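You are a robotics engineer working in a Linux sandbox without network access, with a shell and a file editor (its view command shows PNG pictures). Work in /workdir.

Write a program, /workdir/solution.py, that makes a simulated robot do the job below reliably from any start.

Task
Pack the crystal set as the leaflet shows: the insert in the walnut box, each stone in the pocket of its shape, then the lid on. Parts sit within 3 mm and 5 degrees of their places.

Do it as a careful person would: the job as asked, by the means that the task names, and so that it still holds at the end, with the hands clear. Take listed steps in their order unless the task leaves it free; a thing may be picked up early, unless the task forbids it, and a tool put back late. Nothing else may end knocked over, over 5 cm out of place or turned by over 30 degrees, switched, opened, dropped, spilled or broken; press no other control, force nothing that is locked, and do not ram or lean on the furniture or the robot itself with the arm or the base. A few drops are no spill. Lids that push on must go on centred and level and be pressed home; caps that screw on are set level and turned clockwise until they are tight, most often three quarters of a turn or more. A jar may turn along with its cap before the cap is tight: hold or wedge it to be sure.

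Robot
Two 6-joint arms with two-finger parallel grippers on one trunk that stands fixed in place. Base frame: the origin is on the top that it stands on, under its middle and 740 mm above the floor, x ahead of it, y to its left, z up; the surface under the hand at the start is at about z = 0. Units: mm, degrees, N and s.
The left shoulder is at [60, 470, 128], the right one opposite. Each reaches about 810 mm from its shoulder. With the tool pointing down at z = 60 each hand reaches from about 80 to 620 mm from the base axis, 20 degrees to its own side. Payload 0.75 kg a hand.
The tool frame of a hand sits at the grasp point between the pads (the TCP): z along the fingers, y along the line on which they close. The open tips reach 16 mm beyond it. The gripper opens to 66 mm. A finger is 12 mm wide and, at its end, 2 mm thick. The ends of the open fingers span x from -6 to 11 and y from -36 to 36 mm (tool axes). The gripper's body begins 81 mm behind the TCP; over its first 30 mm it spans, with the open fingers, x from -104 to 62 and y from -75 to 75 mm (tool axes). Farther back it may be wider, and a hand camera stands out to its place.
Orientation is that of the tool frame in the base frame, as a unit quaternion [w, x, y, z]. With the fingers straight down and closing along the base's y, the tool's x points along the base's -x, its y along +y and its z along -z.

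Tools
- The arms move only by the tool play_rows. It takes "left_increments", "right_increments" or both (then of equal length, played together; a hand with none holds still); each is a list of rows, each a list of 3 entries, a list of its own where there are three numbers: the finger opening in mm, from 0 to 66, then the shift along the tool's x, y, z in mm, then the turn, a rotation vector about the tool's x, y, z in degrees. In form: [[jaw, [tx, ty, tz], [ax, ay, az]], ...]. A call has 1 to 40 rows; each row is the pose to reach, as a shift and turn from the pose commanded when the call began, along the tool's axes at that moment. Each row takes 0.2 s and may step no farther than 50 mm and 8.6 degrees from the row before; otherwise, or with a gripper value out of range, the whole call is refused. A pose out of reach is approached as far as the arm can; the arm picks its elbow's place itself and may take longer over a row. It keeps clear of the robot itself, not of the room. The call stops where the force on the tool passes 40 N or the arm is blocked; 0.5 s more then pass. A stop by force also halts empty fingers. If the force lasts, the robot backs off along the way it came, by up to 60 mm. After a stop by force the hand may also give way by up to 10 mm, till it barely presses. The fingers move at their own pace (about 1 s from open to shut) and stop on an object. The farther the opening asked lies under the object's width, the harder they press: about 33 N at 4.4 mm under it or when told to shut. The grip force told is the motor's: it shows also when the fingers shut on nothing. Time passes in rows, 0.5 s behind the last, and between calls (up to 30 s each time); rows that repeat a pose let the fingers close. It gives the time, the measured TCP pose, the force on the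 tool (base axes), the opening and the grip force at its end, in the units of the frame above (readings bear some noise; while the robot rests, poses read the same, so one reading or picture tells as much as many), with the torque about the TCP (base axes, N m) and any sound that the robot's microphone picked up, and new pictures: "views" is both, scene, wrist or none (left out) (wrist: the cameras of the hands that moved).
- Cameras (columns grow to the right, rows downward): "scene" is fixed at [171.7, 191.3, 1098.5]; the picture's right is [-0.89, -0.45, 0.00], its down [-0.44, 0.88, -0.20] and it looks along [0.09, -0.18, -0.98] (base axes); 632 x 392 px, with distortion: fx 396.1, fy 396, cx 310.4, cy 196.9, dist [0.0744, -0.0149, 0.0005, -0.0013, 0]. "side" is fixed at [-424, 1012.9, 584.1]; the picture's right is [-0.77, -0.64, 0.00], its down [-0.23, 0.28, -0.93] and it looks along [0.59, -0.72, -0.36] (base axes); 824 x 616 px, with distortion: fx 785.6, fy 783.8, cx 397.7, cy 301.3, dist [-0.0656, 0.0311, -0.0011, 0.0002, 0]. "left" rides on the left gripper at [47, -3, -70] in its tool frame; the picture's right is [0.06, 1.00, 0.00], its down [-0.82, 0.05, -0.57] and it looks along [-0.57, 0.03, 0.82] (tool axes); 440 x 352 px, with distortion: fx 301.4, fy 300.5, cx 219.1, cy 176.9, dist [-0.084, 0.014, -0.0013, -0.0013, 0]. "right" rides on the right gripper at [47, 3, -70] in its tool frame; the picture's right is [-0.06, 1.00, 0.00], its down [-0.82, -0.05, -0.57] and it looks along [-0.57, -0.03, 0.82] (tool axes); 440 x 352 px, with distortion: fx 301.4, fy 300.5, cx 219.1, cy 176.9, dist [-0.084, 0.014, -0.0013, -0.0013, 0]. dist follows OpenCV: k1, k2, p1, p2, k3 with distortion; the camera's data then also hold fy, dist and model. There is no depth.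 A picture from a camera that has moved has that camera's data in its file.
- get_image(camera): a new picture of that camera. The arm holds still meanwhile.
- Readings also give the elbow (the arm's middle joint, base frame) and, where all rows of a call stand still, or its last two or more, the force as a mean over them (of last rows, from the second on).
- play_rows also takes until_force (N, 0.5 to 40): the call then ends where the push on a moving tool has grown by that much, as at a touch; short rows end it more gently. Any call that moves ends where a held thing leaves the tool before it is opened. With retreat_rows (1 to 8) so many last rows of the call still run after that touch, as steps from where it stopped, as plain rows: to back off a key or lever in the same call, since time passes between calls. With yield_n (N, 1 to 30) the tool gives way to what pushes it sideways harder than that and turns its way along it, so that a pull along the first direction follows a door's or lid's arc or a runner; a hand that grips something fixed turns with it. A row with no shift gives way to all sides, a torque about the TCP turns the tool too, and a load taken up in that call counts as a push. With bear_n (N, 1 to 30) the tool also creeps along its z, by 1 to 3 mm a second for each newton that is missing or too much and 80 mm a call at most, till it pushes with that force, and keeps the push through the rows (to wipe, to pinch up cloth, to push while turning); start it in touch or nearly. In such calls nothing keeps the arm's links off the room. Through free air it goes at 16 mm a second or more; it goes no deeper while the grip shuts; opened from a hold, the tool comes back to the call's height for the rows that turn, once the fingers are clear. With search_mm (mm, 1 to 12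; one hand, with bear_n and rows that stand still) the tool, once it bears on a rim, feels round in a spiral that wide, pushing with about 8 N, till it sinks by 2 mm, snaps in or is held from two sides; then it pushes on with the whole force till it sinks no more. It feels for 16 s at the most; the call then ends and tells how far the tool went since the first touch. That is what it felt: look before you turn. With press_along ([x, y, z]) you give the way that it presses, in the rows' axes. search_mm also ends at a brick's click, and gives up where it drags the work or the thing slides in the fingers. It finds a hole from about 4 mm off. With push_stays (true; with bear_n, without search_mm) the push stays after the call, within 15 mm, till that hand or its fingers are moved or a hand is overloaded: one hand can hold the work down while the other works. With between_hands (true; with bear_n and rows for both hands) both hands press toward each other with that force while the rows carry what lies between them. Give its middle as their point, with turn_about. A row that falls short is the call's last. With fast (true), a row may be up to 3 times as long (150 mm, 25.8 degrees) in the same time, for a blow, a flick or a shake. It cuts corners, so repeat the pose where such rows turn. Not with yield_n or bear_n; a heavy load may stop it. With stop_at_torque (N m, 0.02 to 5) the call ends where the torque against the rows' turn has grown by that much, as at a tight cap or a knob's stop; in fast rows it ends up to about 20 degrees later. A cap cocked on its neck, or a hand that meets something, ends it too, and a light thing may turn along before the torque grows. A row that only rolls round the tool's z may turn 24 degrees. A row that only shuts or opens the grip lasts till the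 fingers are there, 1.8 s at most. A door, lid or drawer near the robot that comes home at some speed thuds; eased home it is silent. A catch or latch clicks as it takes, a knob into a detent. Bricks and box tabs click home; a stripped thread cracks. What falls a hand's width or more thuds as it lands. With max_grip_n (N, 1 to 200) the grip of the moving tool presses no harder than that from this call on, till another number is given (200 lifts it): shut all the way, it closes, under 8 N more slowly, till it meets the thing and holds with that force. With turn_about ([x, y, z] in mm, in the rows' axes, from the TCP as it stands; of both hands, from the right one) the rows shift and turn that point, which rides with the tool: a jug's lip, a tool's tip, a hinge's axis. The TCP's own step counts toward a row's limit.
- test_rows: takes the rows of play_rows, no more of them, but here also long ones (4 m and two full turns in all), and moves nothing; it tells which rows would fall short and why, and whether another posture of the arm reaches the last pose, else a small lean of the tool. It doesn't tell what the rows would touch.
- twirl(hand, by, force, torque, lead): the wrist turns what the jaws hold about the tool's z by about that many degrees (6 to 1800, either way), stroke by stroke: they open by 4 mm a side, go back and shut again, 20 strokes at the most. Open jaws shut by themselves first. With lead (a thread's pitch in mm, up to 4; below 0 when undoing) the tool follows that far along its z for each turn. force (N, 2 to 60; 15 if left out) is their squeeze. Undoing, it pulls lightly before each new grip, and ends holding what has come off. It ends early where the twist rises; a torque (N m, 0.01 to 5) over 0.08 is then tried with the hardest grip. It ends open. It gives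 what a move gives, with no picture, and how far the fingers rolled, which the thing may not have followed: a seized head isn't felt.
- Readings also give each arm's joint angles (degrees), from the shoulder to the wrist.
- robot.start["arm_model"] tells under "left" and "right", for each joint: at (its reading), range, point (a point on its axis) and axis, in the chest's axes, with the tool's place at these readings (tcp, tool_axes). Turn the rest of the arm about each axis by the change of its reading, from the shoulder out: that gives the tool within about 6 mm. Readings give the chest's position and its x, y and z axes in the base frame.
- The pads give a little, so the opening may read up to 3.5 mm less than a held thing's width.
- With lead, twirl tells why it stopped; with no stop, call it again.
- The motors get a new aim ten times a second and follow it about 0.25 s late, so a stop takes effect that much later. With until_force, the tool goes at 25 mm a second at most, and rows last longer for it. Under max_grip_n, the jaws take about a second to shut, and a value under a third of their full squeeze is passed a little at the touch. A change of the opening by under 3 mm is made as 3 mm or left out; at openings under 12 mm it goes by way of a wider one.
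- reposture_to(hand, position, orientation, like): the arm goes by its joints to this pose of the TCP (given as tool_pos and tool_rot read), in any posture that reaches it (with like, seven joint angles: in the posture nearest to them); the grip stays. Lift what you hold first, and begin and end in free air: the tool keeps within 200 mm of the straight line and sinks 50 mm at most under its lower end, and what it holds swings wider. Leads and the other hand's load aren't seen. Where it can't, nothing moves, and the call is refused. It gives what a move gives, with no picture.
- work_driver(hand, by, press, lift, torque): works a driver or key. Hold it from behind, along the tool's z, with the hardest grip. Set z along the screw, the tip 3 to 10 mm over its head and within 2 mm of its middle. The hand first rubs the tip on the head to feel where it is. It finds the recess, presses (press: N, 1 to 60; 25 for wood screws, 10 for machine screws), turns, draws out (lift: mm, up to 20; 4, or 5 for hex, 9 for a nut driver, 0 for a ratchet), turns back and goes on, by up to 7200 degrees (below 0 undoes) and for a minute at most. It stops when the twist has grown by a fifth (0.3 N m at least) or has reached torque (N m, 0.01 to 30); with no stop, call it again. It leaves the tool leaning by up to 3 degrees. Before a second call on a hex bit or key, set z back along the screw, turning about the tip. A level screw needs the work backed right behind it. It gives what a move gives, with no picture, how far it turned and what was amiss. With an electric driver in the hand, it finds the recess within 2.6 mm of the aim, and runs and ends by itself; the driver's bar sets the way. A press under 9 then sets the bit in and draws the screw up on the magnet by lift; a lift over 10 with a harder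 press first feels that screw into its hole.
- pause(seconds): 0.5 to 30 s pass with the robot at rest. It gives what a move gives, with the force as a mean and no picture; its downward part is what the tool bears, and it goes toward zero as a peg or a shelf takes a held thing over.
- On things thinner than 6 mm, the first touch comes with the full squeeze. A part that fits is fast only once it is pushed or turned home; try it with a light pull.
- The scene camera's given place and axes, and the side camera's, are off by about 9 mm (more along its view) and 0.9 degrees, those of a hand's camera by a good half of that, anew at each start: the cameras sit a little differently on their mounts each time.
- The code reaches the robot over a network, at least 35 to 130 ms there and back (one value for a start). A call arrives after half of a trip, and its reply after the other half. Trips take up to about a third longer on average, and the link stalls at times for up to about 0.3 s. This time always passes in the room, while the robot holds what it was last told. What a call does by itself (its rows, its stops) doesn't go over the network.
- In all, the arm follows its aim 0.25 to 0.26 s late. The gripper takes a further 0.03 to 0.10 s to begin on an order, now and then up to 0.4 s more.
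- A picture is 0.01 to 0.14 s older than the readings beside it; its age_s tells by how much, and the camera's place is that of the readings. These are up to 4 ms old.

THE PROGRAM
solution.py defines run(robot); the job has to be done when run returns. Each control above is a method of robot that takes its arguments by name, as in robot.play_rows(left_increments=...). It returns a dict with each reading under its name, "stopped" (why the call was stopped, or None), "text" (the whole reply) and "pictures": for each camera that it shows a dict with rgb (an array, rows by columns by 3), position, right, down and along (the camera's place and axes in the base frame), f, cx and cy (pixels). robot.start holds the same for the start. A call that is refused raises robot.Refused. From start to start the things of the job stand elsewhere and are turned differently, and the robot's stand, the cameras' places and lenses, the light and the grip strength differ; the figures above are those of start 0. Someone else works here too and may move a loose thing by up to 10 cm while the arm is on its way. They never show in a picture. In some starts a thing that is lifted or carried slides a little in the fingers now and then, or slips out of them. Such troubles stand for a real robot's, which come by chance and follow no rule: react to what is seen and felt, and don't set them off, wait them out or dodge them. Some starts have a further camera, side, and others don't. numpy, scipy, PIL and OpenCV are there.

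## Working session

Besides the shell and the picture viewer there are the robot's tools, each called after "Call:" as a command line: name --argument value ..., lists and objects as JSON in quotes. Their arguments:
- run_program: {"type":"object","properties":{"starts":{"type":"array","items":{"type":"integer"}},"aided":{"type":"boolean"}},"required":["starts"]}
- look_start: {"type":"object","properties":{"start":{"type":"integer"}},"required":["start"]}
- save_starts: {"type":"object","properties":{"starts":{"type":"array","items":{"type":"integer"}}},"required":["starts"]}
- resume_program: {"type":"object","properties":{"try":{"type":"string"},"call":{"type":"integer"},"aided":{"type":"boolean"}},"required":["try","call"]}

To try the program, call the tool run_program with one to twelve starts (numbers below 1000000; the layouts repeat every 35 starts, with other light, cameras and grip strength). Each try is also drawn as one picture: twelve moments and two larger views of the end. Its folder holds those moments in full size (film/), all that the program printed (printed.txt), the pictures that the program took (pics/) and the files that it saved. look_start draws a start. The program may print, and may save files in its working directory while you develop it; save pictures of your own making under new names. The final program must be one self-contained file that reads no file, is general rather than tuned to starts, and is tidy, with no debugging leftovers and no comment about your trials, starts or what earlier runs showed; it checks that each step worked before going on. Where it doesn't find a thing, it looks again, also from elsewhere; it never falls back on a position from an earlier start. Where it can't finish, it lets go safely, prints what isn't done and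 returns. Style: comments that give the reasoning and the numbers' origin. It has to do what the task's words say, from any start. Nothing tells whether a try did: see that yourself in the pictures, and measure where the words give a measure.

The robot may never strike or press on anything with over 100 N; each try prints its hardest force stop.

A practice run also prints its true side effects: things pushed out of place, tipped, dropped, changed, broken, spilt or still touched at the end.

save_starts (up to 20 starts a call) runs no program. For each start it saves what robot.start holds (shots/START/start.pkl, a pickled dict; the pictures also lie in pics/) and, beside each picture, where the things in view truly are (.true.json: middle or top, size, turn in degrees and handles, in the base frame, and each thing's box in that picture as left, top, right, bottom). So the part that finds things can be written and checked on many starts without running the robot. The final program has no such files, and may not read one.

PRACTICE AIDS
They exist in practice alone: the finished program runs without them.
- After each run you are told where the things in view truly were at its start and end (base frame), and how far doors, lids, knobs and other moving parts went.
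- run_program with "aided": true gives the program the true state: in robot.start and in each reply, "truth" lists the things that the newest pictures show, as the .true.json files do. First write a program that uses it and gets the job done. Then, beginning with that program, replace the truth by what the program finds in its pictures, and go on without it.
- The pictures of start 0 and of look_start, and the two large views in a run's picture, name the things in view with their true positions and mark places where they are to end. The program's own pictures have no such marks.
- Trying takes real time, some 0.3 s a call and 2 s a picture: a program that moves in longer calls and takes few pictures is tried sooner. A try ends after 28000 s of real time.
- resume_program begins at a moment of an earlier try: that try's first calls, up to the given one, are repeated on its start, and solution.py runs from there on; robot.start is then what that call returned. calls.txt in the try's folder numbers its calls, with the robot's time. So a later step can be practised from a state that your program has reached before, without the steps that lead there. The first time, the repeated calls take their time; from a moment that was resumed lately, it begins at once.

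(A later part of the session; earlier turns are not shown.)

Call:
run_program --starts '[939,975,1011,1047,1083,1119]'

```text
start 939: the program ran to its end; ended at 632 s after 395 calls; force stops 0; side effects: none; picture: runs/034_start939/film.png
truly, at the start (base frame, mm): pocket insert middle [462.0, 234.0, 11.0], turned 8.0 degrees; jasper cube middle [317.0, -313.0, 15.0], turned -59.0 degrees; carnelian drop middle [240.0, -261.0, 15.0], turned -4.0 degrees; calcite star middle [197.0, -347.0, 15.0], turned -64.0 degrees; aventurine heart middle [360.0, -228.0, 15.0], turned -109.0 degrees; amazonite oval middle [178.0, -280.0, 15.0], turned -14.0 degrees; lapis diamond middle [256.0, -330.0, 15.0], turned -99.0 degrees; amethyst point middle [300.0, -245.0, 18.0], turned -54.0 degrees; walnut lid middle [439.0, 403.0, 17.0], turned 12.0 degrees; walnut box middle [274.0, 10.0, 10.0], turned -90.0 degrees; sorting tray middle [279.0, -288.0, 5.0], turned -74.0 degrees; leaflet middle [567.0, -69.0, 133.0], turned -89.0 degrees
truly, at the end (base frame, mm): pocket insert middle [276.0, 8.0, 17.0], turned -90.0 degrees; jasper cube middle [276.0, 127.0, 29.0], turned 0.0 degrees; carnelian drop middle [277.0, 87.0, 29.0], turned -90.0 degrees; calcite star middle [275.0, 48.0, 29.0], turned -30.0 degrees; aventurine heart middle [275.0, 8.0, 29.0], turned -90.0 degrees; amazonite oval middle [275.0, -33.0, 29.0], turned -90.0 degrees; lapis diamond middle [276.0, -72.0, 29.0], turned -90.0 degrees; amethyst point middle [275.0, -112.0, 33.0], turned -30.0 degrees; walnut lid middle [277.0, 7.0, 37.0], turned -90.0 degrees; barrel bead middle [258.0, -509.0, 22.0], turned -90.0 degrees; sorting tray middle [279.0, -288.0, 5.0], turned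 -74.0 degrees; round bead middle [258.0, -565.0, 19.0], turned -90.0 degrees; wheel bead middle [314.0, -565.0, 15.0], turned -90.0 degrees; bead board middle [314.0, -565.0, 7.0], turned -90.0 degrees; faceted bead middle [370.0, -565.0, 18.0], turned -90.0 degrees; wheel bead middle [258.0, -621.0, 15.0], turned -90.0 degrees
The set is packed.

start 975: the program ran to its end; ended at 620 s after 394 calls; force stops 0; side effects: none; picture: runs/034_start975/film.png
truly, at the start (base frame, mm): pocket insert middle [362.0, 86.0, 11.0], turned 69.0 degrees; jasper cube middle [315.0, -309.0, 15.0], turned -63.0 degrees; carnelian drop middle [243.0, -252.0, 15.0], turned -8.0 degrees; calcite star middle [193.0, -335.0, 15.0], turned -68.0 degrees; aventurine heart middle [364.0, -227.0, 15.0], turned -113.0 degrees; amazonite oval middle [179.0, -266.0, 15.0], turned -18.0 degrees; lapis diamond middle [254.0, -322.0, 15.0], turned -103.0 degrees; amethyst point middle [303.0, -240.0, 18.0], turned -58.0 degrees; walnut lid middle [446.0, 456.0, 17.0], turned 175.0 degrees; walnut box middle [224.0, 60.0, 10.0], turned -90.0 degrees; leaflet middle [578.0, 60.0, 133.0], turned -90.0 degrees; sorting tray middle [279.0, -281.0, 5.0], turned -78.0 degrees; barrel bead middle [208.0, -459.0, 22.0], turned -90.0 degrees; faceted bead middle [320.0, -515.0, 18.0], turned -90.0 degrees; wheel bead middle [264.0, -515.0, 15.0], turned -90.0 degrees; round bead middle [208.0, -515.0, 19.0], turned -90.0 degrees
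truly, at the end (base frame, mm): pocket insert middle [226.0, 60.0, 17.0], turned -90.0 degrees; jasper cube middle [227.0, 180.0, 29.0], turned -90.0 degrees; carnelian drop middle [228.0, 139.0, 29.0], turned -90.0 degrees; calcite star middle [226.0, 99.0, 29.0], turned -29.0 degrees; aventurine heart middle [225.0, 59.0, 29.0], turned -92.0 degrees; amazonite oval middle [226.0, 20.0, 29.0], turned -90.0 degrees; lapis diamond middle [227.0, -20.0, 29.0], turned -90.0 degrees; amethyst point middle [227.0, -61.0, 33.0], turned -30.0 degrees; walnut lid middle [227.0, 59.0, 37.0], turned -90.0 degrees; barrel bead middle [208.0, -459.0, 22.0], turned -90.0 degrees; round bead middle [208.0, -515.0, 19.0], turned -90.0 degrees; wheel bead middle [264.0, -515.0, 15.0], turned -90.0 degrees; bead board middle [264.0, -515.0, 7.0], turned -90.0 degrees; faceted bead middle [320.0, -515.0, 18.0], turned -90.0 degrees; sorting tray middle [279.0, -281.0, 5.0], turned -78.0 degrees; wheel bead middle [208.0, -571.0, 15.0], turned -90.0 degrees
the cube is not where it was; looking again
The set is packed.

start 1011: the program ran to its end; ended at 594 s after 380 calls; force stops 0; side effects: none; picture: runs/034_start1011/film.png
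truly, at the start (base frame, mm): pocket insert middle [429.0, 232.0, 11.0], turned -12.0 degrees; jasper cube middle [358.0, -317.0, 15.0], turned -64.0 degrees; carnelian drop middle [286.0, -259.0, 15.0], turned -9.0 degrees; calcite star middle [236.0, -341.0, 15.0], turned -69.0 degrees; aventurine heart middle [407.0, -235.0, 15.0], turned -114.0 degrees; amazonite oval middle [222.0, -272.0, 15.0], turned -19.0 degrees; lapis diamond middle [296.0, -329.0, 15.0], turned -104.0 degrees; amethyst point middle [346.0, -248.0, 18.0], turned -59.0 degrees; walnut lid middle [344.0, 409.0, 17.0], turned 157.0 degrees; walnut box middle [274.0, 10.0, 10.0], turned -90.0 degrees; sorting tray middle [322.0, -288.0, 5.0], turned -79.0 degrees; leaflet middle [613.0, -103.0, 133.0], turned -91.0 degrees; barrel bead middle [258.0, -509.0, 22.0], turned -90.0 degrees
truly, at the end (base frame, mm): pocket insert middle [276.0, 8.0, 17.0], turned -90.0 degrees; jasper cube middle [277.0, 127.0, 29.0], turned 0.0 degrees; carnelian drop middle [278.0, 88.0, 29.0], turned -90.0 degrees; calcite star middle [276.0, 49.0, 29.0], turned -30.0 degrees; aventurine heart middle [275.0, 7.0, 29.0], turned -91.0 degrees; amazonite oval middle [276.0, -32.0, 29.0], turned -88.0 degrees; lapis diamond middle [276.0, -73.0, 29.0], turned -91.0 degrees; amethyst point middle [275.0, -112.0, 33.0], turned -89.0 degrees; walnut lid middle [276.0, 7.0, 37.0], turned -90.0 degrees; barrel bead middle [258.0, -509.0, 22.0], turned -90.0 degrees; round bead middle [258.0, -565.0, 19.0], turned -90.0 degrees; sorting tray middle [322.0, -288.0, 5.0], turned -79.0 degrees; wheel bead middle [314.0, -565.0, 15.0], turned -90.0 degrees; bead board middle [314.0, -565.0, 7.0], turned -90.0 degrees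; faceted bead middle [370.0, -565.0, 18.0], turned -90.0 degrees; wheel bead middle [258.0, -621.0, 15.0], turned -90.0 degrees
The set is packed.

start 1047: the program ran to its end; ended at 588 s after 377 calls; force stops 0; side effects: none; picture: runs/034_start1047/film.png
truly, at the start (base frame, mm): pocket insert middle [432.0, 109.0, 11.0], turned -102.0 degrees; jasper cube middle [392.0, -343.0, 15.0], turned -56.0 degrees; carnelian drop middle [313.0, -295.0, 15.0], turned -1.0 degrees; calcite star middle [274.0, -383.0, 15.0], turned -61.0 degrees; aventurine heart middle [430.0, -255.0, 15.0], turned -106.0 degrees; amazonite oval middle [251.0, -317.0, 15.0], turned -11.0 degrees; lapis diamond middle [332.0, -363.0, 15.0], turned -96.0 degrees; amethyst point middle [371.0, -276.0, 18.0], turned -51.0 degrees; walnut lid middle [328.0, 384.0, 17.0], turned 160.0 degrees; walnut box middle [274.0, 10.0, 10.0], turned -90.0 degrees; sorting tray middle [352.0, -319.0, 5.0], turned -71.0 degrees; leaflet middle [605.0, 53.0, 133.0], turned -89.0 degrees; barrel bead middle [258.0, -509.0, 22.0], turned -90.0 degrees; faceted bead middle [370.0, -565.0, 18.0], turned -90.0 degrees; bead board middle [314.0, -565.0, 7.0], turned -90.0 degrees; faceted bead middle [370.0, -621.0, 18.0], turned -90.0 degrees
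truly, at the end (base frame, mm): pocket insert middle [276.0, 8.0, 17.0], turned -90.0 degrees; jasper cube middle [276.0, 128.0, 29.0], turned 0.0 degrees; carnelian drop middle [278.0, 88.0, 29.0], turned -90.0 degrees; calcite star middle [276.0, 48.0, 30.0], turned -30.0 degrees; aventurine heart middle [276.0, 9.0, 30.0], turned -90.0 degrees; amazonite oval middle [277.0, -32.0, 30.0], turned -90.0 degrees; lapis diamond middle [275.0, -72.0, 30.0], turned -90.0 degrees; amethyst point middle [277.0, -112.0, 33.0], turned 31.0 degrees; walnut lid middle [276.0, 8.0, 37.0], turned -90.0 degrees; barrel bead middle [258.0, -509.0, 22.0], turned -90.0 degrees; sorting tray middle [352.0, -319.0, 5.0], turned -71.0 degrees; round bead middle [258.0, -565.0, 19.0], turned -90.0 degrees; wheel bead middle [314.0, -565.0, 15.0], turned -90.0 degrees; bead board middle [314.0, -565.0, 7.0], turned -90.0 degrees; faceted bead middle [370.0, -565.0, 18.0], turned -90.0 degrees; wheel bead middle [258.0, -621.0, 15.0], turned -90.0 degrees
The set is packed.

start 1083: the program ran to its end; ended at 707 s after 430 calls; force stops 0; side effects: none; picture: runs/034_start1083/film.png
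truly, at the start (base frame, mm): pocket insert middle [337.0, 220.0, 11.0], turned 4.0 degrees; jasper cube middle [298.0, -288.0, 15.0], turned -66.0 degrees; carnelian drop middle [228.0, -228.0, 15.0], turned -11.0 degrees; calcite star middle [175.0, -308.0, 15.0], turned -71.0 degrees; aventurine heart middle [350.0, -208.0, 15.0], turned -116.0 degrees; amazonite oval middle [164.0, -239.0, 15.0], turned -21.0 degrees; lapis diamond middle [236.0, -298.0, 15.0], turned -106.0 degrees; amethyst point middle [289.0, -219.0, 18.0], turned -61.0 degrees; walnut lid middle [274.0, 329.0, 17.0], turned -168.0 degrees; walnut box middle [274.0, 10.0, 10.0], turned -90.0 degrees; sorting tray middle [263.0, -258.0, 5.0], turned -81.0 degrees; leaflet middle [569.0, -59.0, 133.0], turned -78.0 degrees
truly, at the end (base frame, mm): pocket insert middle [275.0, 11.0, 17.0], turned -90.0 degrees; jasper cube middle [275.0, 131.0, 30.0], turned 1.0 degrees; carnelian drop middle [276.0, 90.0, 30.0], turned -89.0 degrees; calcite star middle [275.0, 51.0, 30.0], turned -90.0 degrees; aventurine heart middle [275.0, 11.0, 30.0], turned -90.0 degrees; amazonite oval middle [276.0, -29.0, 30.0], turned -90.0 degrees; lapis diamond middle [277.0, -69.0, 30.0], turned -89.0 degrees; amethyst point middle [276.0, -110.0, 33.0], turned -89.0 degrees; walnut lid middle [275.0, 10.0, 37.0], turned -90.0 degrees; barrel bead middle [258.0, -509.0, 22.0], turned -90.0 degrees; sorting tray middle [263.0, -258.0, 5.0], turned -81.0 degrees; round bead middle [258.0, -565.0, 19.0], turned -90.0 degrees; wheel bead middle [314.0, -565.0, 15.0], turned -90.0 degrees; bead board middle [314.0, -565.0, 7.0], turned -90.0 degrees; faceted bead middle [370.0, -565.0, 18.0], turned -90.0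 degrees; wheel bead middle [258.0, -621.0, 15.0], turned -90.0 degrees
The set is packed.

start 1119: the program ran to its end; ended at 568 s after 372 calls; force stops 0; side effects: none; picture: runs/034_start1119/film.png
truly, at the start (base frame, mm): pocket insert middle [221.0, 253.0, 11.0], turned 12.0 degrees; jasper cube middle [344.0, -280.0, 15.0], turned -74.0 degrees; carnelian drop middle [283.0, -210.0, 15.0], turned -19.0 degrees; calcite star middle [219.0, -283.0, 15.0], turned -79.0 degrees; aventurine heart middle [407.0, -207.0, 15.0], turned -124.0 degrees; amazonite oval middle [218.0, -213.0, 15.0], turned -29.0 degrees; lapis diamond middle [281.0, -281.0, 15.0], turned -114.0 degrees; amethyst point middle [345.0, -210.0, 18.0], turned -69.0 degrees; walnut lid middle [374.0, 386.0, 17.0], turned -174.0 degrees; walnut box middle [274.0, 10.0, 10.0], turned -90.0 degrees; sorting tray middle [313.0, -245.0, 5.0], turned -89.0 degrees; leaflet middle [614.0, -65.0, 133.0], turned -95.0 degrees
truly, at the end (base frame, mm): pocket insert middle [275.0, 8.0, 17.0], turned -90.0 degrees; jasper cube middle [276.0, 127.0, 29.0], turned 0.0 degrees; carnelian drop middle [276.0, 88.0, 29.0], turned -90.0 degrees; calcite star middle [275.0, 48.0, 29.0], turned -90.0 degrees; aventurine heart middle [274.0, 8.0, 29.0], turned -88.0 degrees; amazonite oval middle [275.0, -33.0, 29.0], turned -90.0 degrees; lapis diamond middle [276.0, -71.0, 29.0], turned -90.0 degrees; amethyst point middle [276.0, -111.0, 33.0], turned -89.0 degrees; walnut lid middle [276.0, 7.0, 37.0], turned -90.0 degrees; barrel bead middle [258.0, -509.0, 22.0], turned -90.0 degrees; round bead middle [258.0, -565.0, 19.0], turned -90.0 degrees; wheel bead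 middle [314.0, -565.0, 15.0], turned -90.0 degrees; sorting tray middle [313.0, -245.0, 5.0], turned -89.0 degrees; bead board middle [314.0, -565.0, 7.0], turned -90.0 degrees; faceted bead middle [370.0, -565.0, 18.0], turned -90.0 degrees; wheel bead middle [258.0, -621.0, 15.0], turned -90.0 degrees
The set is packed.
```

```bash
cd /workdir; grep -H -v "The set is packed" runs/03[1-4]_*/printed.txt | cut -c1-160; echo; grep -l "The set is packed" runs/03[1-4]_*/printed.txt | wc -l; md5sum solution.py runs/03[1-4]_*/solution.py | cut -c1-32 | sort | uniq -c; grep -n -i "open(\|pickle\|imwrite\|\"truth\"\|_spy" solution.py; python chk.py
```

```text
runs/031_start328/printed.txt:the insert is not where it was; looking again
runs/031_start401/printed.txt:the cube is not where it was; looking again
runs/032_start508/printed.txt:the drop is not where it was; looking again
runs/032_start544/printed.txt:the cube is not where it was; looking again
runs/032_start689/printed.txt:the cube has slipped out of the fingers; looking again
runs/033_start831/printed.txt:the insert has slipped out of the fingers; looking again
runs/034_start975/printed.txt:the cube is not where it was; looking again

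24
     25 c5e23e4ff1bcb3b0decc3af77215b0b8
check ok 1847 lines
```

View /workdir/runs/034_start1119/film.png

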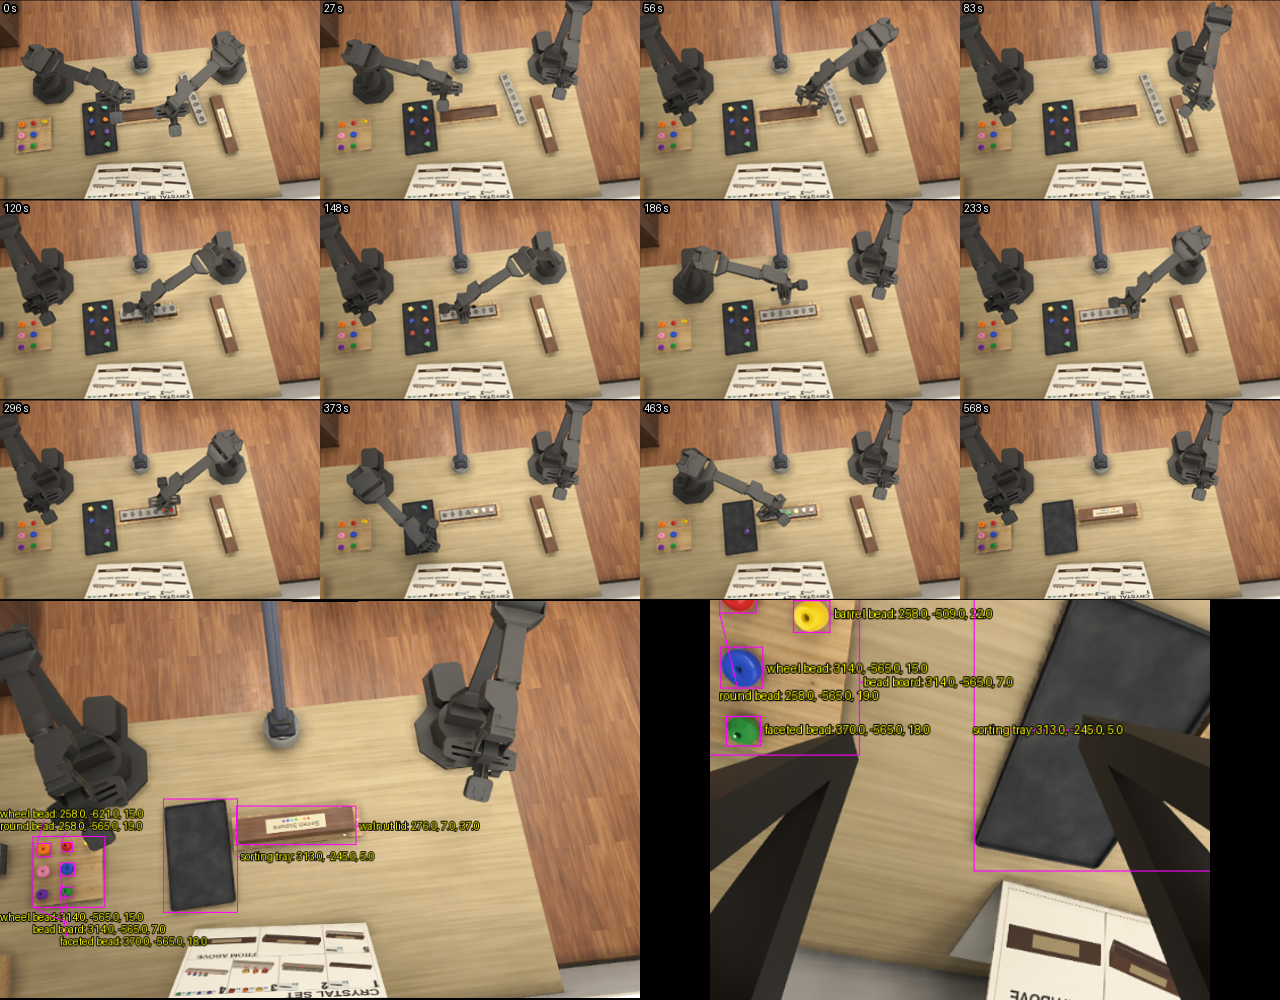

